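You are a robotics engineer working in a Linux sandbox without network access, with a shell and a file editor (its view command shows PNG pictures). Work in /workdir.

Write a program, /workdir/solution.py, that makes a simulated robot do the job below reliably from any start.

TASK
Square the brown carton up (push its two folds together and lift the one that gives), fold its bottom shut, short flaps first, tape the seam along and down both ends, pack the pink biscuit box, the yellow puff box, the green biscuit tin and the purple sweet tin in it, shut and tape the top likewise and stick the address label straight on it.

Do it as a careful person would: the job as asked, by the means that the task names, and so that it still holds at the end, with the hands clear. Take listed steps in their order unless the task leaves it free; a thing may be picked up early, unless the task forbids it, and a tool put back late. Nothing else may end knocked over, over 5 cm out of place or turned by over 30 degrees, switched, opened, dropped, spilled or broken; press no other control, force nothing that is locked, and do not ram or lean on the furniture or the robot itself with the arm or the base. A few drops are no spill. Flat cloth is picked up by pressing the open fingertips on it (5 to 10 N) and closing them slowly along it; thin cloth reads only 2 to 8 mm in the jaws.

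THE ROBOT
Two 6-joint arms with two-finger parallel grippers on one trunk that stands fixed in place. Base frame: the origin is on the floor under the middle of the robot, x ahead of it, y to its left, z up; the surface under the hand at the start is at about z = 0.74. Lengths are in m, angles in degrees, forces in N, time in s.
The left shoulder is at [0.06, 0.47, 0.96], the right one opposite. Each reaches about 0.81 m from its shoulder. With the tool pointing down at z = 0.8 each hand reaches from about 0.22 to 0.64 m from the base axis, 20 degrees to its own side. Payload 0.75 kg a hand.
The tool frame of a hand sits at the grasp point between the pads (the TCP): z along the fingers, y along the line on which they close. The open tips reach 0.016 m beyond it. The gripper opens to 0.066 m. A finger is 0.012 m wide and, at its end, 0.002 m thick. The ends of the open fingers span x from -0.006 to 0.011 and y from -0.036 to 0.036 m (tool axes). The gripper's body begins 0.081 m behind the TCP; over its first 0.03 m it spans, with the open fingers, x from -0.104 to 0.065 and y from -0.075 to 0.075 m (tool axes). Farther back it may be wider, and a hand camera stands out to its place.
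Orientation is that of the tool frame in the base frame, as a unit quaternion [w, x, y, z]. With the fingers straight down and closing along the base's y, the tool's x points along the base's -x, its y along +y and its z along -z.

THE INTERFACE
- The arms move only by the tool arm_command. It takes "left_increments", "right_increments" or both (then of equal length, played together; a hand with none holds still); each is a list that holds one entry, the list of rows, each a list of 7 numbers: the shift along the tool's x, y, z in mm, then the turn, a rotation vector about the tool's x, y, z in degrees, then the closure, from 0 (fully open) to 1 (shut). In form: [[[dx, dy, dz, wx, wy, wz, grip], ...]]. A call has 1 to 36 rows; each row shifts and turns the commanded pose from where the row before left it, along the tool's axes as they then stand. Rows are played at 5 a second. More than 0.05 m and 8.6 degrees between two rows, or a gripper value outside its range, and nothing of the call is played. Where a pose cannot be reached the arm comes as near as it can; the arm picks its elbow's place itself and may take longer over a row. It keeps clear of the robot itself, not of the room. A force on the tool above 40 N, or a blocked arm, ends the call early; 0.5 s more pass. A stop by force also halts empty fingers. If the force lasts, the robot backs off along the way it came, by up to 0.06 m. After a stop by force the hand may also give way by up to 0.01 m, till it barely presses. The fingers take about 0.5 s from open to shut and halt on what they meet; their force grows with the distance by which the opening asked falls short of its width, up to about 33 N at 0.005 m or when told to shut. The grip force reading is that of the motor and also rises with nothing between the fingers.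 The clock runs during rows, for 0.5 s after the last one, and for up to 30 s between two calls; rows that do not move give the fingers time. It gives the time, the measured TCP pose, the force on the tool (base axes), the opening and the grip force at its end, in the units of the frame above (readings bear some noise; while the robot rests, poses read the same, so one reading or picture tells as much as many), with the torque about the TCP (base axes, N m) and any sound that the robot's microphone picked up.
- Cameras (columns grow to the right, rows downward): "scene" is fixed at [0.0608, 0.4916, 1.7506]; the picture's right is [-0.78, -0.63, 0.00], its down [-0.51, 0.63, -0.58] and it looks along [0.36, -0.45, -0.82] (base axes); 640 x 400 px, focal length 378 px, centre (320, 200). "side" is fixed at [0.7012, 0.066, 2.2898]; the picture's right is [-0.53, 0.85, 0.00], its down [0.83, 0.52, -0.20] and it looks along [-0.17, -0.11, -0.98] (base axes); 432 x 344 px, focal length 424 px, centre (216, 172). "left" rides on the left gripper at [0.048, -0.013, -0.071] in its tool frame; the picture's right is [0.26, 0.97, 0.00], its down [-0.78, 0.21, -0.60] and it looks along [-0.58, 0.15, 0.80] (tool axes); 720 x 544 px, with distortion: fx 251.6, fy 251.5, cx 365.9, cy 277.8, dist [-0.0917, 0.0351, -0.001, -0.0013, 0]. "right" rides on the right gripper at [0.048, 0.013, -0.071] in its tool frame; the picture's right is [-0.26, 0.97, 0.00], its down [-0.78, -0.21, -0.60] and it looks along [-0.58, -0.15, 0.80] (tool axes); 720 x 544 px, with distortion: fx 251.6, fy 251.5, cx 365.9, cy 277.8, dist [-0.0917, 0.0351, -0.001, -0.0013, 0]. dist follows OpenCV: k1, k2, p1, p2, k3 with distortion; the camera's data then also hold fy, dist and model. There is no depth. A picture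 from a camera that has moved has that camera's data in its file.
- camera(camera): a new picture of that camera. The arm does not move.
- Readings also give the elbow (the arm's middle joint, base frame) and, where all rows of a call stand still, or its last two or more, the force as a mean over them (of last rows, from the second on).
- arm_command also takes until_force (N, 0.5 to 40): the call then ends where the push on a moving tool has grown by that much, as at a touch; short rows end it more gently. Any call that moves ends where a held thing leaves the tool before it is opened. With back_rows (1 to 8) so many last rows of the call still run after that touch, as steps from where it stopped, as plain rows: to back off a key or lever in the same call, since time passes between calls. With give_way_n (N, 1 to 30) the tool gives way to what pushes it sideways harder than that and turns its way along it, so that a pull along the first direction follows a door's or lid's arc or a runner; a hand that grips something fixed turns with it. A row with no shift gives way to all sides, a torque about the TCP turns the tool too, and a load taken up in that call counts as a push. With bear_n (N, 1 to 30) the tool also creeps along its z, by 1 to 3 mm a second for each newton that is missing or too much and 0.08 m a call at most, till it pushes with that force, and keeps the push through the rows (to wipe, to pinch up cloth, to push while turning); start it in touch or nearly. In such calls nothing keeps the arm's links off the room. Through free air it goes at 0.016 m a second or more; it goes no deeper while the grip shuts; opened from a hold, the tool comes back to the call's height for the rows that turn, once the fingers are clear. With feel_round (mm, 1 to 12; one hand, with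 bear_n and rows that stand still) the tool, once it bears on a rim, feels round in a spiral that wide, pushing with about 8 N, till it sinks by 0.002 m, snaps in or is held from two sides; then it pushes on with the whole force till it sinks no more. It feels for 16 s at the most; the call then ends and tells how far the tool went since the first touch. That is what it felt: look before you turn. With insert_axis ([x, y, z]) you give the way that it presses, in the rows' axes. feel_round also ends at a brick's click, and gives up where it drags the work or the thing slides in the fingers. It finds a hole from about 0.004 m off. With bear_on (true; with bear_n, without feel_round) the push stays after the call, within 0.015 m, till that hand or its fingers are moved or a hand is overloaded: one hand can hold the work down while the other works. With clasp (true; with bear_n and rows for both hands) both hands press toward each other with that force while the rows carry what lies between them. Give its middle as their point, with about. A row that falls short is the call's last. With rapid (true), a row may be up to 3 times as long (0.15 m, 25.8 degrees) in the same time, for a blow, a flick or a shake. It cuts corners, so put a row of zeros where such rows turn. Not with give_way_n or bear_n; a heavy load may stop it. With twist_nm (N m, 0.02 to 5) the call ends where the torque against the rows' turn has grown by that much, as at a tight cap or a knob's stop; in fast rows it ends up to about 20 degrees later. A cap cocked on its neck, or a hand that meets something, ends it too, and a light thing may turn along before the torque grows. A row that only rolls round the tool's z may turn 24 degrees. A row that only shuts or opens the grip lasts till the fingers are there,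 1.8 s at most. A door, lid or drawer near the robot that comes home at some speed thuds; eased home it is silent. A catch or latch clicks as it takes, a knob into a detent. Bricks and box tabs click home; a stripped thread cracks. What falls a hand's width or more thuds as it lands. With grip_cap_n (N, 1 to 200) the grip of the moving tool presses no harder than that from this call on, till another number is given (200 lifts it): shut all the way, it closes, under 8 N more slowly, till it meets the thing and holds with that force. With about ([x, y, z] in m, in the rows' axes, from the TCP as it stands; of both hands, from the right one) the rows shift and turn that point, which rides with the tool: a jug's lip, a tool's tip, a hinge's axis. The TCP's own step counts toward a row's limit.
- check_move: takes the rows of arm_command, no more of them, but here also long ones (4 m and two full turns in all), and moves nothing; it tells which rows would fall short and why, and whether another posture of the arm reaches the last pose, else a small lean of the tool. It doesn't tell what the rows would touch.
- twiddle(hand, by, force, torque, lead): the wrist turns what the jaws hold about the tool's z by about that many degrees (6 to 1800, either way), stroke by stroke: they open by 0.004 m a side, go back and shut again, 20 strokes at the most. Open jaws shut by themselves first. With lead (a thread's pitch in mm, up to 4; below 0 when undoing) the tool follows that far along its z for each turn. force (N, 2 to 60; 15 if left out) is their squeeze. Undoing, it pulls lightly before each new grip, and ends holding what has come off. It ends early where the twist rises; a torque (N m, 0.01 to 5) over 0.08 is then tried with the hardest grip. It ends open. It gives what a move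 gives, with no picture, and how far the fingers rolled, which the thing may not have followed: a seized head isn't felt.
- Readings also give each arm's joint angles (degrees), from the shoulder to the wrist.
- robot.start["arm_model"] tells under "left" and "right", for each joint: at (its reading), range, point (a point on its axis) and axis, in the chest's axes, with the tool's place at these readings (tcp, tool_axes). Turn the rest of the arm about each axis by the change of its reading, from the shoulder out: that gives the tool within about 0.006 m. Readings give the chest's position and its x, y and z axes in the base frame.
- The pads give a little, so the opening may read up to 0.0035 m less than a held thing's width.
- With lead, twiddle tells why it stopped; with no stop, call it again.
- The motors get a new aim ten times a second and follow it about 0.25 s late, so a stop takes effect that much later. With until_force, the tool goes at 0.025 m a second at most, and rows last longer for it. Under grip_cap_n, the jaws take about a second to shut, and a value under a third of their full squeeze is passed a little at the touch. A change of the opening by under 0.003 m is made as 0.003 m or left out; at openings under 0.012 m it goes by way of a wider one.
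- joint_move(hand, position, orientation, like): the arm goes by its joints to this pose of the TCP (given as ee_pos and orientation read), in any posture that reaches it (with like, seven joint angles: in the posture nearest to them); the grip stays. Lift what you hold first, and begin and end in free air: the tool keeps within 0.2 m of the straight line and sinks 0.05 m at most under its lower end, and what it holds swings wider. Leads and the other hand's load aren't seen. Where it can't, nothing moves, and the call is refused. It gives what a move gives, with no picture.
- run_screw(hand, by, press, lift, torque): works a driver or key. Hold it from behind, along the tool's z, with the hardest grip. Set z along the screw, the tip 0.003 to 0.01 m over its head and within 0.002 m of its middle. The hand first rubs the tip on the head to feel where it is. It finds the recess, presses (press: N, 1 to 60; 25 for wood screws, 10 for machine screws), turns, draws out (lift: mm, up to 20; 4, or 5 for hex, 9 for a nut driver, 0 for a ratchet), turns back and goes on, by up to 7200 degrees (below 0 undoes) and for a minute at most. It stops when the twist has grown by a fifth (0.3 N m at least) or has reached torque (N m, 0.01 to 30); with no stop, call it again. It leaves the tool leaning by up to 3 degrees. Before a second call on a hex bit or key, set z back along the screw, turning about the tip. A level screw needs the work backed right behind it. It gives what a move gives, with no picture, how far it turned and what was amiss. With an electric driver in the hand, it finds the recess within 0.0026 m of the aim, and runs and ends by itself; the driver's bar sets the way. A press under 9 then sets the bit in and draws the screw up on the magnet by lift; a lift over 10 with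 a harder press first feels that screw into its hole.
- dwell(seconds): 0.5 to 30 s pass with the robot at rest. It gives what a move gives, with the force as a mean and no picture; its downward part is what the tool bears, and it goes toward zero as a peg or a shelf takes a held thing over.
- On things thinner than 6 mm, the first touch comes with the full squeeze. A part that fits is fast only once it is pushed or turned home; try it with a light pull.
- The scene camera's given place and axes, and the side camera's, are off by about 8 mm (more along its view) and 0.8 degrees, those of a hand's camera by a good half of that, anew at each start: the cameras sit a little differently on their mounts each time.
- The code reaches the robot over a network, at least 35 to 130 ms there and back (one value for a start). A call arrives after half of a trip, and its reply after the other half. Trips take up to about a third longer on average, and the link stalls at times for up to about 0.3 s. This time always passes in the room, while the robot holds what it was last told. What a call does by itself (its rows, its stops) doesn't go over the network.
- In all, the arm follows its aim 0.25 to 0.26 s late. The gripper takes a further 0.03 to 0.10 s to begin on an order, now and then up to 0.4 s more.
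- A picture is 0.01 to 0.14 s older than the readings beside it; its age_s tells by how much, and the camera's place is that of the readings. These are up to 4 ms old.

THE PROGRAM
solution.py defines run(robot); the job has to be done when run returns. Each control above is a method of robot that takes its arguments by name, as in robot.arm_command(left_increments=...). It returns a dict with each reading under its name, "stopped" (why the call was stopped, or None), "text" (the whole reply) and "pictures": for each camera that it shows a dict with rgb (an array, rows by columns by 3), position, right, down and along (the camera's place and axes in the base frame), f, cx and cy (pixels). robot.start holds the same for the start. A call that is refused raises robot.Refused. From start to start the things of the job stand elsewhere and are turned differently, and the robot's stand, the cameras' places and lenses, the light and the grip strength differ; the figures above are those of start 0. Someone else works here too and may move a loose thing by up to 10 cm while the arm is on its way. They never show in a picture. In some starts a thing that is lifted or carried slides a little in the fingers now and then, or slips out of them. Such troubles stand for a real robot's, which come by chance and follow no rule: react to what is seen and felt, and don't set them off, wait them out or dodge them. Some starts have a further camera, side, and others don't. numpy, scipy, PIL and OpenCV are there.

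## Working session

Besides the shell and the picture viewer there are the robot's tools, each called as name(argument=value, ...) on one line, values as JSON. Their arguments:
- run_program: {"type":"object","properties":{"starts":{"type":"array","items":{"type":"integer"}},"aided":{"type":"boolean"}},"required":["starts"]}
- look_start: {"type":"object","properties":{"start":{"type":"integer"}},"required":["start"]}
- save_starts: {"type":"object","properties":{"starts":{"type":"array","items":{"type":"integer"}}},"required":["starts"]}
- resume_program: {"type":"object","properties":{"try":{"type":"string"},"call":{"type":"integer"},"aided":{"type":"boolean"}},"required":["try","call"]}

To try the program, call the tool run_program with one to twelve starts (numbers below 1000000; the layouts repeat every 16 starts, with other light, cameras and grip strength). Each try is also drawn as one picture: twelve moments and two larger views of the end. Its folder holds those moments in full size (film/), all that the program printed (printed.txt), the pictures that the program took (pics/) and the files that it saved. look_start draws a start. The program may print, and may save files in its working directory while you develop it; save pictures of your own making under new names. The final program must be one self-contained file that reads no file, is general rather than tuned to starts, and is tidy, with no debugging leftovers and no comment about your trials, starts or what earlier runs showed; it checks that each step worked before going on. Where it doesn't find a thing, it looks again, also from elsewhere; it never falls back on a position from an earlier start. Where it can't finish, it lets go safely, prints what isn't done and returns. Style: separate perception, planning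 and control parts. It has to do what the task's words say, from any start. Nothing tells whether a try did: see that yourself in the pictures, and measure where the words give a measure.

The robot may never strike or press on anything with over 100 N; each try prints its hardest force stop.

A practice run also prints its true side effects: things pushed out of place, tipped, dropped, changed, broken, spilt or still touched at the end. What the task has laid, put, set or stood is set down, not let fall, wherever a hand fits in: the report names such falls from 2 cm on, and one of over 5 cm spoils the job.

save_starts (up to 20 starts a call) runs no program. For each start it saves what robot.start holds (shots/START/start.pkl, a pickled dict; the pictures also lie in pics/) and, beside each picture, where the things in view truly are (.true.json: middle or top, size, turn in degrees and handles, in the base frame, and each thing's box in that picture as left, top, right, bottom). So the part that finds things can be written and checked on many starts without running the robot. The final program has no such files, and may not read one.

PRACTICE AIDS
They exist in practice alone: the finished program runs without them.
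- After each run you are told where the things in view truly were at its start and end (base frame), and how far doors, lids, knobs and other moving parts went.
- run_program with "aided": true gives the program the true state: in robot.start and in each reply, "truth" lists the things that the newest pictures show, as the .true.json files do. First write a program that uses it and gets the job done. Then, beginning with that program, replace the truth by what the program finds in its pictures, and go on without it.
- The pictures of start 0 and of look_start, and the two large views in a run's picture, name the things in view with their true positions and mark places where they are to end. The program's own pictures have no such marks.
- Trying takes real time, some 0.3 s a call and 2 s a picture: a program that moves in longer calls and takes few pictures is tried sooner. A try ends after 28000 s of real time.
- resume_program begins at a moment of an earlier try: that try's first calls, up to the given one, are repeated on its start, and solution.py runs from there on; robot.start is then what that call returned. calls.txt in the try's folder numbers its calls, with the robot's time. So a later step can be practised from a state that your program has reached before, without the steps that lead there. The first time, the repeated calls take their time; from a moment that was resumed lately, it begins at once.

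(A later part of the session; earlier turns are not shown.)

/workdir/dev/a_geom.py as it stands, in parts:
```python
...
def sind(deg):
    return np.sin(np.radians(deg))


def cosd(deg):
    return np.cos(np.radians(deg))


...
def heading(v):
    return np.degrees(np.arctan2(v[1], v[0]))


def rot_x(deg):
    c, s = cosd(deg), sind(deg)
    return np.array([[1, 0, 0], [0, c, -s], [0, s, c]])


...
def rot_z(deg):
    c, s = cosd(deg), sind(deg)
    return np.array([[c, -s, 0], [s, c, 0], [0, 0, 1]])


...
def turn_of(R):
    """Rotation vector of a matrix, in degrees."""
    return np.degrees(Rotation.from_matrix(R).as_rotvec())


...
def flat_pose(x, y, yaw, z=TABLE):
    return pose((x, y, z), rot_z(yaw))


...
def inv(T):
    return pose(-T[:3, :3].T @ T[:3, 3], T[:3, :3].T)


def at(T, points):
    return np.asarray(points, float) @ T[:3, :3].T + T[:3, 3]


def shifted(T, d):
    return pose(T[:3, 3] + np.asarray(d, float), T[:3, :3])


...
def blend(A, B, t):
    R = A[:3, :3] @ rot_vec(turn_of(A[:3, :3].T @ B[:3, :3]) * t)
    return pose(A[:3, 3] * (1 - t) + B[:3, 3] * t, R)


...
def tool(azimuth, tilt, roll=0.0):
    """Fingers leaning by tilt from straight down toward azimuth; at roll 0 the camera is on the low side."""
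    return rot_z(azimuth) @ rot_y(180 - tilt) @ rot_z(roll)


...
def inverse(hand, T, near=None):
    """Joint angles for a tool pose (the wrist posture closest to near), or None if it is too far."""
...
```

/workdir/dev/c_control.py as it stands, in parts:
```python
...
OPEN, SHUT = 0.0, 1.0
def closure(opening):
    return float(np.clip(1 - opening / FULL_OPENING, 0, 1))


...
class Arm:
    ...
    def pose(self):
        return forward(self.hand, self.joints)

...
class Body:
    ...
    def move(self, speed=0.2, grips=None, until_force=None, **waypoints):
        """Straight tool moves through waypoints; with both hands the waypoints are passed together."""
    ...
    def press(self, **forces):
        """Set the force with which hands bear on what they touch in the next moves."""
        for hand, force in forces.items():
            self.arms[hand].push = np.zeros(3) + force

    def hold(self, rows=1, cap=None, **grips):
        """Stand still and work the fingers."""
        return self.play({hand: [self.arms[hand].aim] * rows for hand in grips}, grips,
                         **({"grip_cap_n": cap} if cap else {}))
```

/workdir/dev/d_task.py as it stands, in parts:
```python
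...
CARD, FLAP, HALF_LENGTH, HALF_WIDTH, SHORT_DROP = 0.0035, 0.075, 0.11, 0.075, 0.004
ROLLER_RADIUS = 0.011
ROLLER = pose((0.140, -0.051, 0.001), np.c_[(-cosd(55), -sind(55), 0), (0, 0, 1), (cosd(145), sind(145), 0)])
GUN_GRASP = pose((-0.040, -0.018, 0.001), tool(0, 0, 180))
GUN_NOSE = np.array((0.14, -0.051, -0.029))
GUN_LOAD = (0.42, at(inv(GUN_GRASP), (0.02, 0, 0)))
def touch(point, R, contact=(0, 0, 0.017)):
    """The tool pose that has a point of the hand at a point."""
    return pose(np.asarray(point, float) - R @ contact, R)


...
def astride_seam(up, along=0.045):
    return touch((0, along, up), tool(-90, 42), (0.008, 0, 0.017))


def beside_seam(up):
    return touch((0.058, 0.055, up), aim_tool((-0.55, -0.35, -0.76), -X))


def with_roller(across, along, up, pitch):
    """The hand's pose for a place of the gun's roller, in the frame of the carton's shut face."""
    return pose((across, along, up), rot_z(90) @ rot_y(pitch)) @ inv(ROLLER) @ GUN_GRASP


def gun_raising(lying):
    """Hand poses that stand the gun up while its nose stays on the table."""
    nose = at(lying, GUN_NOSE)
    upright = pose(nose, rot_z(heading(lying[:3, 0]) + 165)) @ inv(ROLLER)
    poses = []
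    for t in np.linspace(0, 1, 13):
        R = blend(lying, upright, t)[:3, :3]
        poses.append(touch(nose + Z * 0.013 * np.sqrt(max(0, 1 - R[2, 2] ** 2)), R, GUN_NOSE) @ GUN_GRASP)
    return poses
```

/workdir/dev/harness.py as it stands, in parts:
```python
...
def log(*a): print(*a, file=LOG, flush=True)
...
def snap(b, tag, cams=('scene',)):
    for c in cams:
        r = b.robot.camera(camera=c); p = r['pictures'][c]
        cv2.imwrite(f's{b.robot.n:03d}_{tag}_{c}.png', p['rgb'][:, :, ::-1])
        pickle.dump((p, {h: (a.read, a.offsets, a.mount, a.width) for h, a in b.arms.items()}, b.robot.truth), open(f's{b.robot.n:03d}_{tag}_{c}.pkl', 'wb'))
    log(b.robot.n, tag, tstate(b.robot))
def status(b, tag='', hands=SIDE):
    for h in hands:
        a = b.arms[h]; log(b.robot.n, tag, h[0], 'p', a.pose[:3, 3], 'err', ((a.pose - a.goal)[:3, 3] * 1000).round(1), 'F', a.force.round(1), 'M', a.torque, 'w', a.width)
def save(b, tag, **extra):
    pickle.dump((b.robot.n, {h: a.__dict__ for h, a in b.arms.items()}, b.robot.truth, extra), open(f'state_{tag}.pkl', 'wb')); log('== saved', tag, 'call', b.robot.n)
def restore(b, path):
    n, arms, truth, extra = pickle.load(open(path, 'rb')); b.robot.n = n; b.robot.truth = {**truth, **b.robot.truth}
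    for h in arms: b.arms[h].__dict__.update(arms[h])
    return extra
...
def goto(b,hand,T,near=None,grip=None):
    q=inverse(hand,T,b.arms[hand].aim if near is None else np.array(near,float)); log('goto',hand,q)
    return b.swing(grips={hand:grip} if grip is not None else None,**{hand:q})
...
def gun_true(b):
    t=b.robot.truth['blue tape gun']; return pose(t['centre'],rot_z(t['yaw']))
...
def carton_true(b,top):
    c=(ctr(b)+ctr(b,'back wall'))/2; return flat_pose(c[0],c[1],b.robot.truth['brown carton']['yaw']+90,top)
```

```bash
cd /workdir/dev; cat dv.py; cat > t3.py <<'E'
exec(open('a_geom.py').read()+open('c_control.py').read()+open('d_task.py').read())
np.set_printoptions(precision=1, suppress=True, linewidth=200)
def raising(lying,head):
    nose = at(lying, GUN_NOSE)
    upright = pose(nose, rot_z(head)) @ inv(ROLLER)
    poses = []
    for t in np.linspace(0, 1, 13):
        R = blend(lying, upright, t)[:3, :3]
        poses.append(touch(nose + Z * 0.013 * np.sqrt(max(0, 1 - R[2, 2] ** 2)), R, GUN_NOSE) @ GUN_GRASP)
    return poses
for yaw in (10,-2,-15,-30):
  for head in (120,140,160,180):
    G=flat_pose(0.41,-0.37,yaw,0.769); q=np.array((10,10,100,0,70,-170.)); qs=[]
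    for T in raising(G,head):
        q=inverse('right',T,q)
        if q is None: break
        qs.append(q)
    qs=np.array(qs); print(yaw,head,len(qs),min(map(room_in_joints,qs)).__round__(),qs[0],qs[len(qs)//2],qs[-1], np.abs(np.diff(qs,axis=0)).max().round())
E
python3 t3.py; python3 mont.py /workdir/shots/{0,1,2,3,4,5,6,7,8,9,10,11,12,13,14,15}/pics/000_scene.png -c 4 -s 0.75 2>&1 | tail -1; ls /workdir/shots/0/pics
```

```text
import pickle,glob,sys
exec(open('/workdir/dev/a_geom.py').read())
for f in sorted(glob.glob('/workdir/dev/b_*.py')): exec(open(f).read())
exec(open('/workdir/dev/c_control.py').read())
for f in sorted(glob.glob('/workdir/dev/d_*.py')): exec(open(f).read())
np.set_printoptions(precision=3,suppress=True,linewidth=200)
def proj(p,T,X):
    c=(np.asarray(X)-T[:3,3])@T[:3,:3]; x=c[...,0]/c[...,2]; y=c[...,1]/c[...,2]
    if 'dist' in p:
        k1,k2,p1,p2,k3=p['dist']; r=x*x+y*y; f=1+k1*r+k2*r*r
        x,y=x*f+2*p1*x*y+p2*(r+2*x*x), y*f+p1*(r+2*y*y)+2*p2*x*y
    u=np.stack([p['f']*x+p['cx'],p.get('fy',p['f'])*y+p['cy']],-1); u[c[...,2]<0.005]=-1e4; return u
def ortho_view(p,T,o,ex,ey,ra,rb,res,grid=0.01,gamma=0.55):
    a=np.arange(ra[0],ra[1],res); b=np.arange(rb[1],rb[0],-res)
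    P=np.asarray(o)+a[None,:,None]*np.asarray(ex)+b[:,None,None]*np.asarray(ey); u=proj(p,T,P).astype(np.float32)
    im=cv2.remap(p['rgb'],u[...,0],u[...,1],cv2.INTER_CUBIC); im=(255*(im/255.)**gamma).astype(np.uint8); ov=im.copy()
    for g in np.arange(np.ceil(ra[0]/grid)*grid,ra[1],grid):
        x=int(round((g-ra[0])/res)); cv2.line(ov,(x,0),(x,len(b)),(255,0,0),1); cv2.putText(im,f'{g*1000:.0f}',(x+1,10),0,0.33,(255,255,0),1)
    for g in np.arange(np.ceil(rb[0]/grid)*grid,rb[1],grid):
        y=int(round((rb[1]-g)/res)); cv2.line(ov,(0,y),(len(a),y),(255,0,0),1); cv2.putText(im,f'{g*1000:.0f}',(1,y-1),0,0.33,(255,255,0),1)
    return cv2.addWeighted(im,0.7,ov,0.3,0)
def show(ims,cols=3,out='/workdir/v/a.png'):
    h=max(i.shape[0] for i in ims);w=max(i.shape[1] for i in ims);cols=min(cols,len(ims)); W=np.zeros((h*-(-len(ims)//cols),w*cols,3),np.uint8)
    for k,i in enumerate(ims): W[k//cols*h:k//cols*h+i.shape[0],k%cols*w:k%cols*w+i.shape[1]]=i
    cv2.imwrite(out,W[:,:,::-1])
def load(pat):
    f=sorted(glob.glob('/workdir/runs/'+pat))[-1]; p,arms,truth=pickle.load(open(f,'rb')); c=f[:-4].split('_')[-1]
    tcp={h:forward(h,a[0]+a[1]) for h,a in arms.items()}
    T=tcp[c]@arms[c][2] if c in arms else pose(p['position'],square_up(np.c_[p['right'],p['down'],p['along']]))
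    return p,T,tcp,truth
10 120 13 -1 [  13.5   20.   126.9   -0.    33.1 -176.5] [  3.9  19.1 132.   90.6  44.3 145.9] [  5.5  24.5 139.7 154.7  75.7 151.7] 352.0
10 140 13 -1 [  13.5   20.   126.9   -0.    33.1 -176.5] [ -1.5  19.6 125.   68.5  54.1 159.1] [-10.4  27.  132.4 118.   80.  163.1] 352.0
10 160 13 -1 [  13.5   20.   126.9   -0.    33.1 -176.5] [ -4.5  21.9 116.5  53.6  65.2 166.1] [-18.5  33.1 116.6  91.3  89.2 175.3] 352.0
10 180 13 -4 [  13.5   20.   126.9   -0.    33.1 -176.5] [ -5.6  25.3 107.1  42.8  76.2 169.6] [ -20.3   42.4   95.3   74.7  103.5 -174.5] 357.0
-2 120 13 -5 [  15.1   19.7  127.4   -0.    32.8 -162.9] [  2.1  17.  132.3  89.   42.4 153.1] [ -1.1  23.9 141.7 148.1  77.7 152.5] 351.0
-2 140 13 -4 [  15.1   19.7  127.4   -0.    32.8 -162.9] [ -3.4  17.7 125.8  67.9  52.9 165. ] [-16.4  26.9 132.7 112.2  82.  163.9] 354.0
-2 160 13 -4 [  15.1   19.7  127.4   -0.    32.8 -162.9] [ -6.6  20.  117.7  53.6  64.2 171.2] [-23.4  33.4 116.   87.1  91.7 175.6] 356.0
-2 180 13 -5 [  15.1   19.7  127.4   -0.    32.8 -162.9] [ -7.8  23.4 108.8  43.2  75.2 174.1] [ -24.3   42.8   94.3   71.7  106.2 -174.8] 357.0
-15 120 13 -1 [  16.9   19.7  127.4   -0.    32.8 -148.1] [  0.1  14.4 133.6  87.9  40.6 160.1] [ -8.4  23.1 144.5 141.   80.3 152.8] 351.0
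-15 140 13 -4 [  16.9   19.7  127.4   -0.    32.8 -148.1] [ -5.5  15.2 127.6  67.7  51.5 170.8] [-23.   26.5 133.8 106.1  84.3 163.9] 354.0
-15 160 13 -3 [  16.9   19.7  127.4   -0.    32.8 -148.1] [ -8.8  17.6 120.   53.9  62.9 176.2] [-28.6  33.2 116.3  82.6  94.4 175.1] 357.0
-15 180 13 -5 [  16.9   19.7  127.4   -0.    32.8 -148.1] [-10.1  21.  111.6  43.7  73.9 178.6] [ -28.6   42.7   94.7   68.2  108.9 -176. ] 359.0
-30 120 13 0 [  18.8   20.1  126.7   -0.    33.2 -131.2] [ -1.8  10.9 136.   87.5  38.4 167.3] [-16.9  22.1 148.4 132.8  83.6 151.9] 350.0
-30 140 13 -3 [  18.8   20.1  126.7   -0.    33.2 -131.2] [ -7.7  11.8 130.6  67.9  49.8 176.9] [-30.5  25.7 136.   99.   87.1 163. ] 355.0
-30 160 13 -4 [  18.8   20.1  126.7   -0.    33.2 -131.2] [ -11.1   14.2  123.7   54.6   61.2 -178.5] [-34.7  32.5 118.1  77.2  97.1 173.6] 357.0
-30 180 13 -5 [  18.8   20.1  126.7   -0.    33.2 -131.2] [ -12.6   17.6  115.9   44.6   72.  -176.5] [ -33.5   41.7   96.9   63.7  111.4 -178.6] 359.0
000_left.json
000_left.png
000_left.true.json
000_right.json
000_right.png
000_right.true.json
000_scene.json
000_scene.png
000_scene.true.json
000_side.json
000_side.png
000_side.true.json
```

View /workdir/v/a.png

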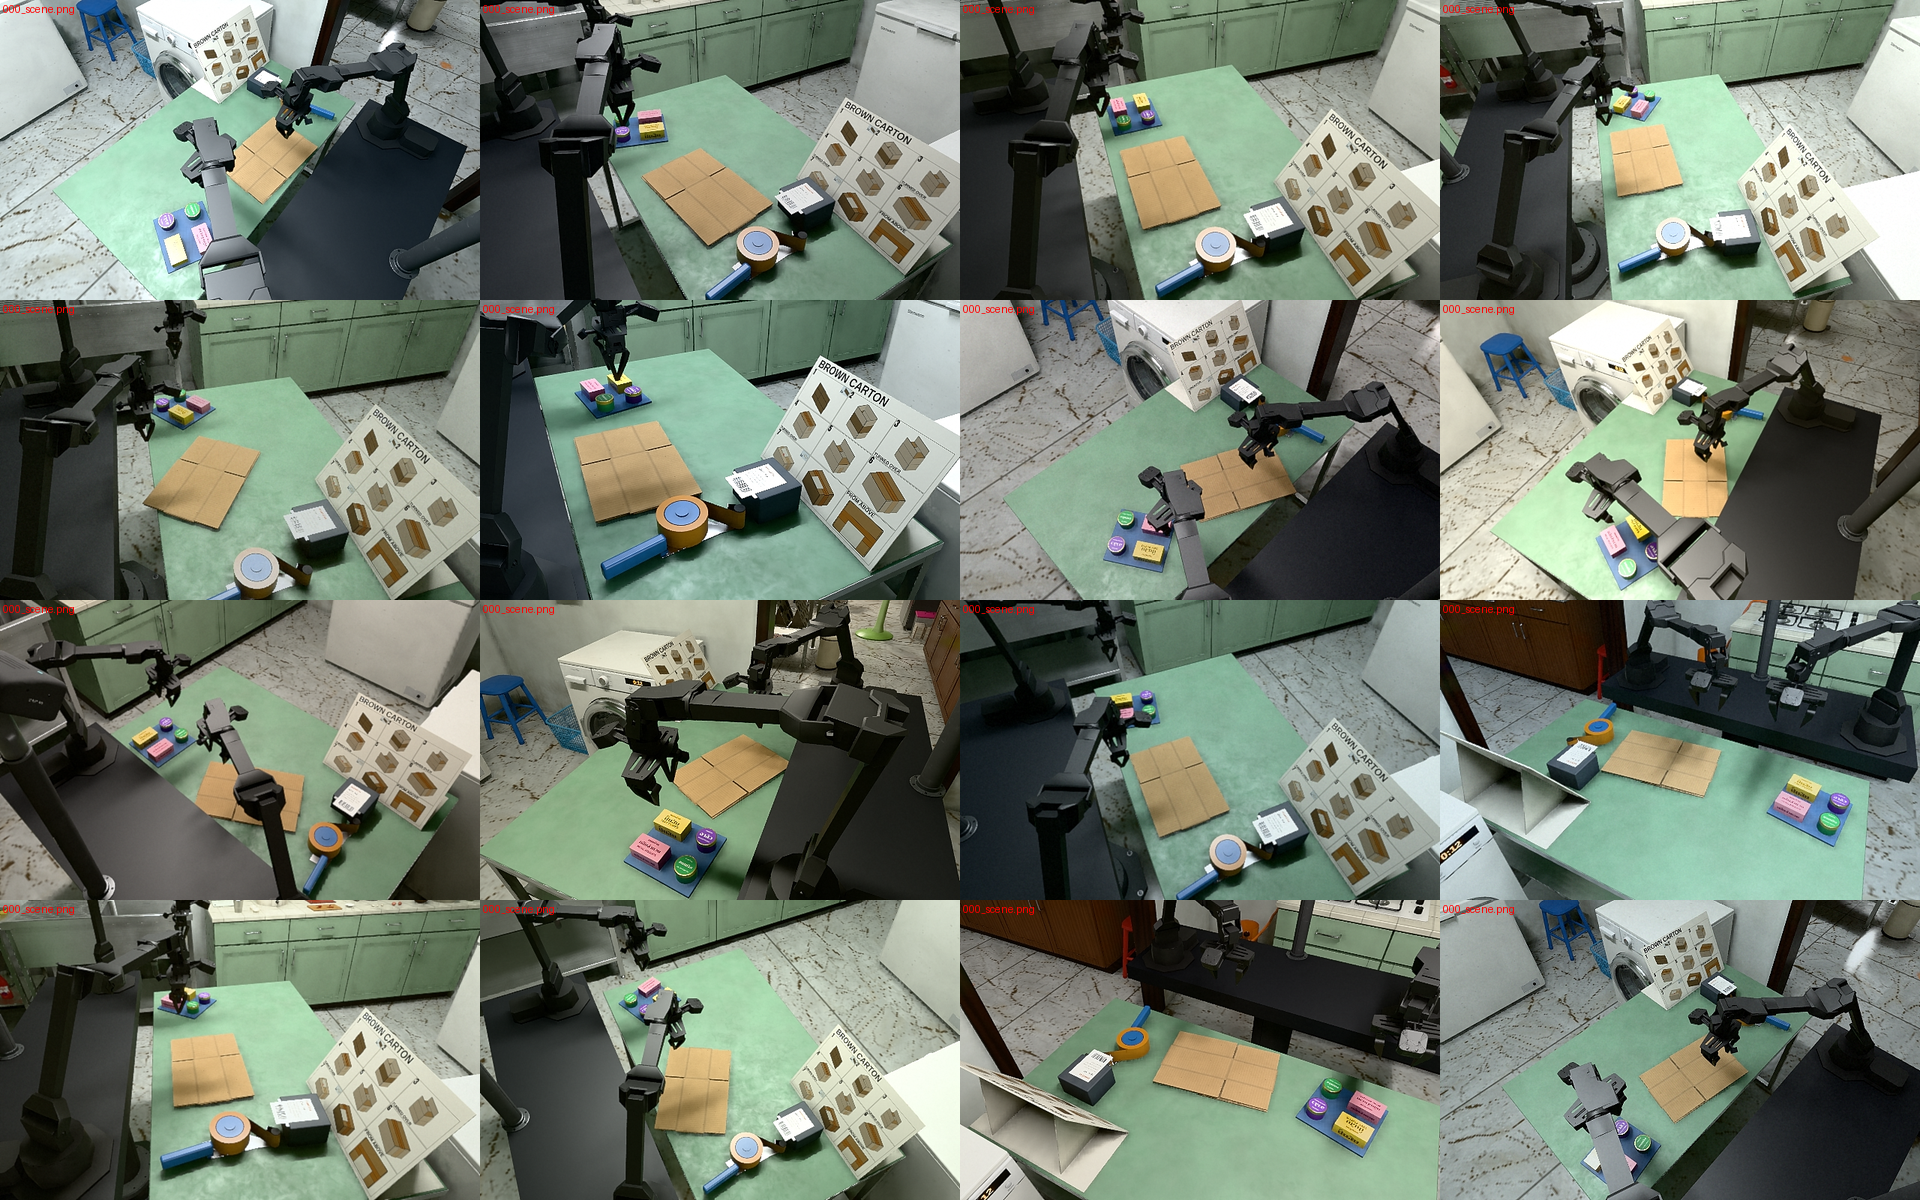

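```bash
cd /workdir/dev; cat > t3.py <<'E'
exec(open('a_geom.py').read()+open('c_control.py').read()+open('d_task.py').read())
np.set_printoptions(precision=0, suppress=True, linewidth=200)
def raising(lying,head):
    nose = at(lying, GUN_NOSE)
    upright = pose(nose, rot_z(head)) @ inv(ROLLER)
    poses = []
    for t in np.linspace(0, 1, 13):
        R = blend(lying, upright, t)[:3, :3]
        poses.append(touch(nose + Z * 0.013 * np.sqrt(max(0, 1 - R[2, 2] ** 2)), R, GUN_NOSE) @ GUN_GRASP)
    return poses
for yaw in (20,10,-2,-15):
  for head in (120,140,160,180):
    G=flat_pose(0.41,-0.37,yaw,0.769); q=np.array((10,10,100,-170,-30,0.)); qs=[]
    ps=raising(G,head+yaw-10)
    for T in ps[1:]:
        q=inverse('right',T,q)
        if q is None: break
        qs.append(q)
    qs=np.array(qs); print(yaw,head,len(qs),min(map(room_in_joints,qs)).__round__(),qs[0],qs[len(qs)//2],qs[-1], np.abs(np.diff(qs,axis=0)).max().round(), ps[-1][:3,3]*1000, at(ps[-1],(0,0,-0.2))*1000, turn_of(ps[1][:3,:3]@ps[0][:3,:3].T))
E
python3 t3.py; cat /workdir/runs/049_start2/log.txt | tail -30
```

```text
20 120 12 11 [  10.   20.  126. -164.  -35.  -15.] [  1.  21. 130. -90. -54. -33.] [  2.  25. 137. -39. -76. -24.] 15.0 [ 487. -331.  919.] [ 334. -460.  919.] [ 9.  2. -8.]
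20 140 12 9 [  10.   20.  125. -166.  -38.  -14.] [  -4.   23.  121. -111.  -65.  -21.] [-11.  29. 126. -72. -82. -12.] 12.0 [ 478. -358.  919.] [ 378. -531.  919.] [ 8.  3. -7.]
20 160 12 7 [  10.   20.  123. -168.  -40.  -14.] [  -6.   27.  110. -126.  -76.  -14.] [-16.  37. 108. -95. -94.   0.] 9.0 [ 479. -386.  919.] [ 444. -583.  919.] [ 7.  4. -5.]
20 180 12 -5 [  10.   20.  122. -170.  -42.  -14.] [  -6.   31.   97. -137.  -89.  -11.] [ -17.   47.   85. -109. -110.   10.] 9.0 [ 489. -413.  919.] [ 524. -610.  919.] [ 6.  5. -4.]
10 120 12 11 [  12.   19.  127. -164.  -32.   -4.] [  3.  20. 133. -78. -49. -36.] [  6.  25. 140. -25. -76. -28.] 16.0 [ 493. -345.  919.] [ 319. -445.  919.] [ 9.  0. -8.]
10 140 12 10 [  11.   19.  126. -165.  -35.   -4.] [  -4.   20.  126. -103.  -58.  -22.] [-10.  27. 132. -62. -80. -17.] 13.0 [ 479. -370.  919.] [ 351. -523.  919.] [ 8.  2. -7.]
10 160 12 8 [  11.   19.  125. -167.  -38.   -4.] [  -7.   23.  116. -120.  -70.  -13.] [-19.  33. 117. -89. -89.  -5.] 10.0 [ 475. -398.  919.] [ 406. -586.  919.] [ 7.  3. -5.]
10 180 12 1 [  10.   19.  124. -169.  -40.   -4.] [  -9.   28.  104. -132.  -82.   -9.] [ -20.   42.   95. -105. -104.    5.] 8.0 [ 481. -426.  919.] [ 481. -626.  919.] [ 7.  4. -4.]
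-2 120 12 11 [  13.   19.  128. -164.  -30.    9.] [  6.  18. 137. -60. -44. -42.] [ 10.  24. 142.  -8. -76. -33.] 20.0 [ 496. -363.  919.] [ 306. -424.  919.] [ 9. -1. -8.]
-2 140 12 10 [  13.   19.  127. -165.  -33.    9.] [ -3.  18. 131. -91. -51. -24.] [ -8.  25. 139. -47. -79. -23.] 15.0 [ 478. -384.  919.] [ 320. -507.  919.] [ 8.  0. -7.]
-2 160 12 9 [  12.   18.  126. -166.  -36.    8.] [  -8.   20.  123. -111.  -62.  -13.] [-20.  29. 127. -79. -85. -11.] 12.0 [ 468. -411.  919.] [ 362. -581.  919.] [ 8.  1. -5.]
-2 180 12 8 [  12.   18.  125. -167.  -38.    8.] [ -11.   23.  112. -126.  -74.   -7.] [ -24.   37.  108. -100.  -97.   -0.] 10.0 [ 467. -439.  919.] [ 426. -635.  919.] [ 7.  3. -4.]
-15 120 12 9 [  15.   19.  129. -166.  -27.   26.] [ 10.  17. 139. -38. -39. -50.] [ 17.  24. 143.  12. -77. -38.] 28.0 [ 496. -382.  919.] [ 296. -400.  919.] [ 8. -3. -8.]
-15 140 12 10 [  14.   18.  128. -165.  -30.   24.] [ -0.  15. 137. -74. -44. -29.] [ -3.  23. 146. -29. -80. -29.] 17.0 [ 473. -399.  919.] [ 291. -484.  919.] [ 8. -2. -7.]
-15 160 12 9 [  14.   18.  127. -166.  -33.   22.] [  -8.   15.  130. -100.  -54.  -14.] [-20.  25. 137. -66. -83. -19.] 14.0 [ 457. -423.  919.] [ 316. -564.  919.] [ 8. -0. -5.]
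-15 180 12 8 [  13.   18.  126. -167.  -35.   21.] [ -12.   18.  121. -117.  -66.   -7.] [-28.  31. 121. -93. -91.  -7.] 12.0 [ 450. -450.  919.] [ 366. -632.  919.] [ 8.  1. -4.]
120 a40 l p [0.476 0.021 0.972] err [16.4 14.2  3.1] F [11.1  2.1  3.1] M [ 0.15  0.07 -0.06] w 0.001
120 a40 r p [ 0.401 -0.074  0.965] err [ 1.2 -4.8 -4.1] F [-10.8  -9.4   1. ] M [-0.01  0.06 -0.02] w 0.001
121 a40 carton [0.374, -0.085, 0.864] yaw -45.0 tilt 90 bbf=20 btf=1 bw=93 fbf=42 ftf=0 lbf=97 ltf~0 lw=87 rbf=97 rtf~-0 rw=87 
122 a70 l p [0.459 0.005 0.952] err [13.2  8.2  4.3] F [5.1 2.6 6.8] M [ 0.12 -0.01 -0.06] w 0.0017
122 a70 r p [ 0.413 -0.062  0.944] err [-0.  -3.7 -4. ] F [-8.8 -7.9  3.9] M [-0.12  0.14  0.1 ] w 0.0013
123 a70 carton [0.375, -0.084, 0.864] yaw -45.0 tilt 90 bbf=60 btf=2 bw=93 fbf=71 ftf=-1 lbf=97 ltf~0 lw=87 rbf=97 rtf~-0 rw=87 
124 a92 l p [0.456 0.002 0.93 ] err [13.5  7.9  1.8] F [ 3.   1.9 12.3] M [ 0.09  0.03 -0.08] w 0.002
124 a92 r p [ 0.417 -0.058  0.927] err [ 0.9 -2.2 -1.2] F [-1.5 -3.6  8.6] M [-0.1   0.16  0.1 ] w 0.0023
125 a92 carton [0.376, -0.083, 0.864] yaw -45.0 tilt 90 bbf=90 btf=4 bw=93 fbf=90 ftf=-2 lbf=97 ltf~0 lw=87 rbf=96 rtf~-0 rw=87 
127 rel carton [0.373, -0.085, 0.864] yaw -45.0 tilt 90 bbf=45 btf=1 bw=92 fbf=45 ftf=0 lbf=97 ltf=0 lw=88 rbf=96 rtf~-0 rw=88 
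== saved long call 127
130 held l p [0.394 0.003 0.933] err [-0.1 -0.2  2.2] F [-0.4  0.2 12.6] M [0.12 0.09 0.05] w 0.065
130 held r p [ 0.379 -0.23   1.029] err [ 0.6  0.8 -1.8] F [ 3.1  1.9 -0.8] M [-0.01 -0.12 -0.04] w 0.002
131 held carton [0.373, -0.085, 0.864] yaw -45.0 tilt 90 bbf=88 btf~1 bw=92 fbf=87 ftf=0 lbf=97 ltf=0 lw=88 rbf=96 rtf~-0 rw=88 
goto right [  11.7      4.537  101.786   -0.      73.677 -166.3  ]
133 at r p [ 0.425 -0.394  0.771] err [1.  0.6 0.9] F [-0.2 -0.1  2.3] M [ 0.01  0.04 -0.01] w 0.0452
Traceback (most recent call last):
  File "solution.py", line 549, in run
    try: experiment(b)
         ~~~~~~~~~~^^^
  File "solution.py", line 604, in experiment
    R.load=(0.25,np.zeros(3)); b.move(0.1,right=gun_raising(G)); status(b,'up'); log(R.aim)
                               ~~~~~~^^^^^^^^^^^^^^^^^^^^^^^^^^
  File "solution.py", line 394, in move
    paths = {hand: self.arms[hand].joints_along(p) for hand, p in poses.items()}
                   ~~~~~~~~~~~~~~~~~~~~~~~~~~~~^^^
  File "solution.py", line 267, in joints_along
    raise Trouble(f"the {self.hand} hand cannot reach {np.round(T[:3, 3], 3)}")
<run_path>.Trouble: the right hand cannot reach [ 0.381 -0.383  0.792]
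```

```bash
cd /workdir/dev; python3 - <<'E'
s=open('d_task.py').read()
a=s.index('def gun_raising')
s=s[:a]+'''def gun_raising(lying):
    """Hand poses that stand the gun up while its nose stays on the table."""
    nose = at(lying, GUN_NOSE)
    upright = pose(nose, rot_z(heading(lying[:3, 0]) / 2 + 145)) @ inv(ROLLER)
    poses = []
    for t in np.linspace(0.06, 1, 13):
        R = blend(lying, upright, t)[:3, :3]
        poses.append(touch(nose + Z * 0.013 * np.sqrt(max(0, 1 - R[2, 2] ** 2)), R, GUN_NOSE) @ GUN_GRASP)
    return poses
'''
open('d_task.py','w').write(s)
E
cat > e5.py <<'E'
def experiment(b):
    S=restore(b,'../049_start2/state_long.pkl')['S']; L,R=b.arms['left'],b.arms['right']
    S=carton_true(b,0.9125)
    b.move(0.15,left=S@astride_seam(0.08),right=shifted(R.goal,(-0.05,-0.12,0.05)),grips={'left':0})
    b.move(0.05,left=S@astride_seam(0.03)); b.press(left=-12*Z); b.move(0.05,left=S@astride_seam(0.0)); status(b,'held'); snap(b,'held')
    G=flat_pose(0.46,-0.37,10,0.769); T=G@pose(GUN_GRASP[:3,3],rot_x(6)@GUN_GRASP[:3,:3])
    goto(b,'right',pose((0.40,-0.38,1.0),tool(10,0)))
    goto(b,'right',T@pose((0,0,-0.15)),near=(10,10,100,-170,-70,0),grip=closure(0.05)); b.move(0.1,right=[T@pose((0,0,-0.02)),T]); status(b,'at',['right']); log(R.aim); snap(b,'at')
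    b.hold(5,right=SHUT);  status(b,'shut',['right']); snap(b,'shut'); G=shifted(G,(-0.05,0,0)); ps=gun_raising(G); b.move(0.05,right=ps[0]); status(b,'back',['right']); snap(b,'back')
    R.load=(0.25,np.zeros(3)); b.move(0.1,right=ps[1:]); status(b,'up'); log(R.aim); snap(b,'up')
    R.load=GUN_LOAD; b.move(0.1,right=shifted(R.goal,(0,0,0.15))); S=carton_true(b,0.9125)
    goto(b,'right',S@with_roller(0,-0.15,0.04,-45),near=(20,20,100,-40,-50,40)); b.move(0.12,right=S@with_roller(0,-0.14,-0.06,-72)); snap(b,'ready'); save(b,'ready',S=S)
    log('gun-model',((gun_true(b)-R.pose@inv(GUN_GRASP))[:3,3]*1000).round(1), R.aim)
E
./mk e5.py
```

```text
(no output)
```

resume_program(try="049_start2", call=127, aided=true)

```text
start 2: the program ran to its end; ended at 204 s after 18 calls; force stops 0; side effects: post carton back bottom is still touched; post carton front bottom is still touched; post gun is still touched; picture: runs/050_start2/film.png
truly, at the start (base frame, m): brown carton middle [0.45, 0.045, 0.742], turned -90.0 degrees; pink biscuit box middle [0.372, 0.39, 0.766], turned -90.0 degrees; brown carton inside top [0.407, 0.045, 0.818], turned -90.0 degrees; yellow puff box middle [0.468, 0.39, 0.766], turned -90.0 degrees; green biscuit tin middle [0.372, 0.282, 0.766], turned -90.0 degrees; purple sweet tin middle [0.468, 0.282, 0.766], turned -90.0 degrees; address label middle [0.654, -0.345, 0.815], turned -90.0 degrees; order board middle [0.42, 0.345, 0.744], turned -90.0 degrees; brown carton back bottom flap middle [0.363, -0.105, 0.751], turned to 0.0 degrees (shut 90.0, open 0.0); brown carton front bottom flap middle [0.363, 0.045, 0.742], turned to 0.0 degrees (shut 90.0, open 0.0); brown carton left bottom flap middle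 [0.367, 0.08, 0.748], turned to 0.0 degrees (shut 90.0, open 0.0); brown carton right bottom flap middle [0.367, -0.14, 0.744], turned to -0.0 degrees (shut 90.0, open 0.0); brown carton back wall middle [0.45, -0.105, 0.751], turned to 178.0 degrees (shut 90.0, open 0.0); brown carton left wall middle [0.45, 0.08, 0.748], turned to 2.0 degrees (shut 90.0, open 0.0); brown carton right wall middle [0.45, -0.14, 0.744], turned to 2.0 degrees (shut 90.0, open 0.0); brown carton back top flap middle [0.536, -0.105, 0.751], turned to 0.0 degrees (shut 90.0, open 0.0)
truly, at the end (base frame, m): brown carton middle [0.373, -0.085, 0.864], turned -45.0 degrees; pink biscuit box middle [0.372, 0.39, 0.766], turned -90.0 degrees; brown carton inside top [0.427, -0.031, 0.906], turned -45.0 degrees; yellow puff box middle [0.468, 0.39, 0.766], turned -90.0 degrees; green biscuit tin middle [0.372, 0.282, 0.766], turned -90.0 degrees; purple sweet tin middle [0.473, 0.284, 0.766], turned -90.0 degrees; address label middle [0.654, -0.345, 0.815], turned -90.0 degrees; brown carton left bottom flap middle [0.376, 0.018, 0.903], turned to 97.3 degrees (shut 90.0, open 0.0); brown carton front bottom flap middle [0.4, -0.058, 0.912], turned to 90.0 degrees (shut 90.0, open 0.0); blue tape gun middle [0.619, -0.216, 0.933], turned 134.0 degrees; brown carton back bottom flap middle [0.458, -0.008, 0.912], turned to 90.5 degrees (shut 90.0, open 0.0); brown carton left wall middle [0.35, 0.046, 0.864], turned to 87.7 degrees (shut 90.0, open 0.0); brown carton back wall middle [0.485, 0.019, 0.864], turned to 92.3 degrees (shut 90.0, open 0.0); brown carton right bottom flap middle [0.482, -0.084, 0.904], turned to 96.5 degrees (shut 90.0, open 0.0); brown carton right wall middle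 [0.508, -0.112, 0.864], turned to 87.7 degrees (shut 90.0, open 0.0); brown carton front top flap middle [0.373, -0.085, 0.778], turned to 0.7 degrees (shut 90.0, open 0.0)
truly, parts that move: brown carton back bottom flap turns from 90 (shut) to 0 (open) degrees: 0 at the start, 0 to 90.5 on the way, 90.5 at the end; brown carton front bottom flap turns from 90 (shut) to 0 (open) degrees: 0 at the start, 0 to 90.5 on the way, 90 at the end; brown carton left bottom flap turns from 90 (shut) to 0 (open) degrees: 0 at the start, 0 to 168 on the way, 97.3 at the end; brown carton right bottom flap turns from 90 (shut) to 0 (open) degrees: -0 at the start, -0 to 172 on the way, 96.5 at the end; brown carton back wall turns from 90 (shut) to 0 (open) degrees: 178 at the start, 89.7 to 178 on the way, 92.3 at the end; brown carton left wall turns from 90 (shut) to 0 (open) degrees: 2 at the start, 2 to 90.3 on the way, 87.7 at the end; brown carton right wall turns from 90 (shut) to 0 (open) degrees: 2 at the start, 2 to 90.3 on the way, 87.7 at the end; brown carton back top flap turns from 90 (shut) to 0 (open) degrees: 0 at the start, 0 to 3.6 on the way, 1.3 at the end
```

```bash
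/workdir/dev/last "s*scene.png" -c 3 -s 1.0
```

```text
050_start2/
130 held l p [0.394 0.003 0.933] err [-0.1 -0.3  2.6] F [ 0.4  0.6 12.8] M [0.1  0.05 0.06] w 0.065
130 held r p [ 0.378 -0.23   1.08 ] err [-0.1  0.7 -1.4] F [4.6 1.5 2. ] M [0.07 0.   0.01] w 0.002
131 held carton [0.373, -0.085, 0.864] yaw -45.0 tilt 90 bbf=87 btf~1 bw=92 fbf=86 ftf=1 lbf=97 ltf=0 lw=88 rbf=96 rtf~-0 rw=88 
goto right [ 14.826  -0.409 102.028  -0.     78.381   4.826]
goto right [   6.061    8.16   107.597 -173.382  -64.805   -6.788]
134 at r p [ 0.424 -0.397  0.769] err [-0.2 -2.2 -0.8] F [ 1.4 -0.2  2.1] M [-0.01  0.11  0.  ] w 0.0502
[   8.475   25.854  115.683 -170.445  -39.014   -8.985]
135 at carton [0.373, -0.085, 0.864] yaw -45.0 tilt 90 bbf=89 btf~1 bw=92 fbf=89 ftf~1 lbf=97 ltf=0 lw=88 rbf=96 rtf~-0 rw=88 
136 shut r p [ 0.423 -0.397  0.769] err [-0.3 -1.8 -1.2] F [-0.4 -0.1  4.6] M [-0.21 -0.28 -0.05] w 0.0228
137 shut carton [0.373, -0.085, 0.864] yaw -45.0 tilt 90 bbf=89 btf~1 bw=92 fbf=89 ftf~1 lbf=97 ltf=0 lw=88 rbf=96 rtf~-0 rw=88 
138 back r p [ 0.375 -0.384  0.775] err [-0.5 -0.3 -2.4] F [ 4.6  1.  -5.7] M [-0.14  0.09  0.08] w 0.0221
139 back carton [0.373, -0.085, 0.864] yaw -45.0 tilt 90 bbf=90 btf~1 bw=92 fbf=89 ftf~1 lbf=97 ltf=0 lw=88 rbf=96 rtf~-0 rw=88 
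140 up l p [0.394 0.003 0.931] err [-0.2 -0.1  0.1] F [ 0.6 -1.4 10.3] M [-0.04  0.    0.06] w 0.065
140 up r p [ 0.475 -0.384  0.919] err [-0.8 -0.2 -0.8] F [ 1.4 -0.4 -1.6] M [-0.06  0.24  0.02] w 0.0218
[-15.405  29.621 125.322 -76.727 -83.873 -10.656]
141 up carton [0.373, -0.085, 0.864] yaw -45.0 tilt 90 bbf=90 btf~1 bw=92 fbf=90 ftf~1 lbf=97 ltf=0 lw=88 rbf=96 rtf~-0 rw=88 
goto right [ 20.875  13.383  98.937 -49.702 -32.405  54.874]
145 ready carton [0.373, -0.085, 0.864] yaw -45.0 tilt 90 bbf=90 btf~1 bw=92 fbf=90 ftf~1 lbf=97 ltf=0 lw=88 rbf=96 rtf~-0 rw=88 
== saved ready call 145
gun-model [3.  3.5 3.3] [ 13.511  32.832  99.792 -42.131 -51.137  66.578]
```

View /workdir/v/a.png

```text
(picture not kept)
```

```bash
cd /workdir/dev; cat > e6.py <<'E'
def gs(b,tag):
    R=b.arms['right']; snap(b,tag); status(b,tag)
    t=b.robot.truth['blue tape gun']; log('    gun-model',((gun_true(b)-R.pose@inv(GUN_GRASP))[:3,3]*1000).round(1), {k:v for k,v in t.items() if k not in('name','box','size','centre')}, 'roller S', (inv(b.S)@R.pose@inv(GUN_GRASP)@ROLLER)[:3,3])
def experiment(b):
    S=restore(b,'../050_start2/state_ready.pkl')['S']; L,R=b.arms['left'],b.arms['right']; b.S=S
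    R.push_point=(inv(GUN_GRASP)@ROLLER)[:3,3]; V=S[:3,:3]
    E=HALF_LENGTH+CARD; r=ROLLER_RADIUS
    b.press(left=-18*Z); b.hold(2,left=0)
    b.move(0.04,right=S@with_roller(0,-E-r-0.002,-0.055,-72))
    b.press(right=V@(0,7,0)); b.move(0.02,right=S@with_roller(0,-E-r,-0.055,-72)); b.hold(2,right=1); gs(b,'touch')
    b.move(0.03,right=S@with_roller(0,-E-r,-0.01,-72)); gs(b,'wall')
    for a,p in ((30,-65),(60,-50),(90,-35)):
        b.press(right=V@(0,7*cosd(a),-8*sind(a)))
        b.move(0.04,right=[S@with_roller(0,-E-r*cosd(t),CARD+r*sind(t),p) for t in (a-30,a-15,a)][(a>30):])
    gs(b,'edge')
    b.move(0.04,right=S@with_roller(0,-0.05,CARD+r,-20)); gs(b,'top1'); save(b,'top1',S=S)
    b.press(left=0); b.move(0.08,left=[S@astride_seam(0.025),S@beside_seam(0.03),S@beside_seam(0.008)]); b.press(left=-15*Z); b.move(0.04,left=S@beside_seam(0.0)); gs(b,'beside'); save(b,'beside',S=S)
    b.move(0.04,right=S@with_roller(0,0.03,CARD+r,-10)); gs(b,'top2')
    b.move(0.04,right=S@with_roller(0,0.10,CARD+r,10)); gs(b,'top3'); save(b,'top3',S=S)
E
./mk e6.py
```

```text
(no output)
```

resume_program(try="050_start2", call=145, aided=true)

```text
start 2: the program ran to its end; ended at 234 s after 20 calls; force stops 0; side effects: post carton back bottom is still touched; post gun is still touched; picture: runs/051_start2/film.png
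truly, at the start (base frame, m): brown carton middle [0.45, 0.045, 0.742], turned -90.0 degrees; pink biscuit box middle [0.372, 0.39, 0.766], turned -90.0 degrees; brown carton inside top [0.407, 0.045, 0.818], turned -90.0 degrees; yellow puff box middle [0.468, 0.39, 0.766], turned -90.0 degrees; green biscuit tin middle [0.372, 0.282, 0.766], turned -90.0 degrees; purple sweet tin middle [0.468, 0.282, 0.766], turned -90.0 degrees; address label middle [0.654, -0.345, 0.815], turned -90.0 degrees; order board middle [0.42, 0.345, 0.744], turned -90.0 degrees; brown carton back bottom flap middle [0.363, -0.105, 0.751], turned to 0.0 degrees (shut 90.0, open 0.0); brown carton front bottom flap middle [0.363, 0.045, 0.742], turned to 0.0 degrees (shut 90.0, open 0.0); brown carton left bottom flap middle [0.367, 0.08, 0.748], turned to 0.0 degrees (shut 90.0, open 0.0); brown carton right bottom flap middle [0.367, -0.14, 0.744], turned to -0.0 degrees (shut 90.0, open 0.0); brown carton back wall middle [0.45, -0.105, 0.751], turned to 178.0 degrees (shut 90.0, open 0.0); brown carton left wall middle [0.45, 0.08, 0.748], turned to 2.0 degrees (shut 90.0, open 0.0); brown carton right wall middle [0.45, -0.14, 0.744], turned to 2.0 degrees (shut 90.0, open 0.0); brown carton back top flap middle [0.536, -0.105, 0.751], turned to 0.0 degrees (shut 90.0, open 0.0)
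truly, at the end (base frame, m): brown carton middle [0.372, -0.086, 0.864], turned -45.0 degrees; pink biscuit box middle [0.372, 0.39, 0.766], turned -90.0 degrees; brown carton inside top [0.426, -0.031, 0.906], turned -45.0 degrees; yellow puff box middle [0.468, 0.39, 0.766], turned -90.0 degrees; green biscuit tin middle [0.372, 0.282, 0.766], turned -90.0 degrees; purple sweet tin middle [0.473, 0.284, 0.766], turned -90.0 degrees; address label middle [0.654, -0.345, 0.815], turned -90.0 degrees; blue tape gun middle [0.317, 0.081, 1.058], turned -44.0 degrees; brown carton back bottom flap middle [0.457, -0.008, 0.912], turned to 90.5 degrees (shut 90.0, open 0.0); brown carton left bottom flap middle [0.374, 0.018, 0.903], turned to 97.3 degrees (shut 90.0, open 0.0); brown carton back wall middle [0.484, 0.019, 0.864], turned to 92.4 degrees (shut 90.0, open 0.0); brown carton front bottom flap middle [0.398, -0.059, 0.912], turned to 90.5 degrees (shut 90.0, open 0.0); brown carton right bottom flap middle [0.481, -0.085, 0.904], turned to 96.5 degrees (shut 90.0, open 0.0); brown carton back top flap middle [0.484, 0.019, 0.778], turned to -0.5 degrees (shut 90.0, open 0.0); brown carton right wall middle [0.507, -0.112, 0.864], turned to 87.6 degrees (shut 90.0, open 0.0); brown carton front top flap middle [0.372, -0.085, 0.778], turned to 2.0 degrees (shut 90.0, open 0.0)
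truly, parts that move: brown carton back bottom flap turns from 90 (shut) to 0 (open) degrees: 0 at the start, 0 to 90.5 on the way, 90.5 at the end; brown carton front bottom flap turns from 90 (shut) to 0 (open) degrees: 0 at the start, 0 to 90.5 on the way, 90.5 at the end; brown carton left bottom flap turns from 90 (shut) to 0 (open) degrees: 0 at the start, 0 to 97.3 on the way, 97.3 at the end; brown carton right bottom flap turns from 90 (shut) to 0 (open) degrees: -0 at the start, -0 to 96.5 on the way, 96.5 at the end; brown carton back wall turns from 90 (shut) to 0 (open) degrees: 178 at the start, 92.3 to 178 on the way, 92.4 at the end; brown carton left wall turns from 90 (shut) to 0 (open) degrees: 2 at the start, 2 to 87.7 on the way, 87.6 at the end; brown carton right wall turns from 90 (shut) to 0 (open) degrees: 2 at the start, 2 to 87.7 on the way, 87.6 at the end; brown carton back top flap turns from 90 (shut) to 0 (open) degrees: 0 at the start, -0.5 to 1.3 on the way, -0.5 at the end
```

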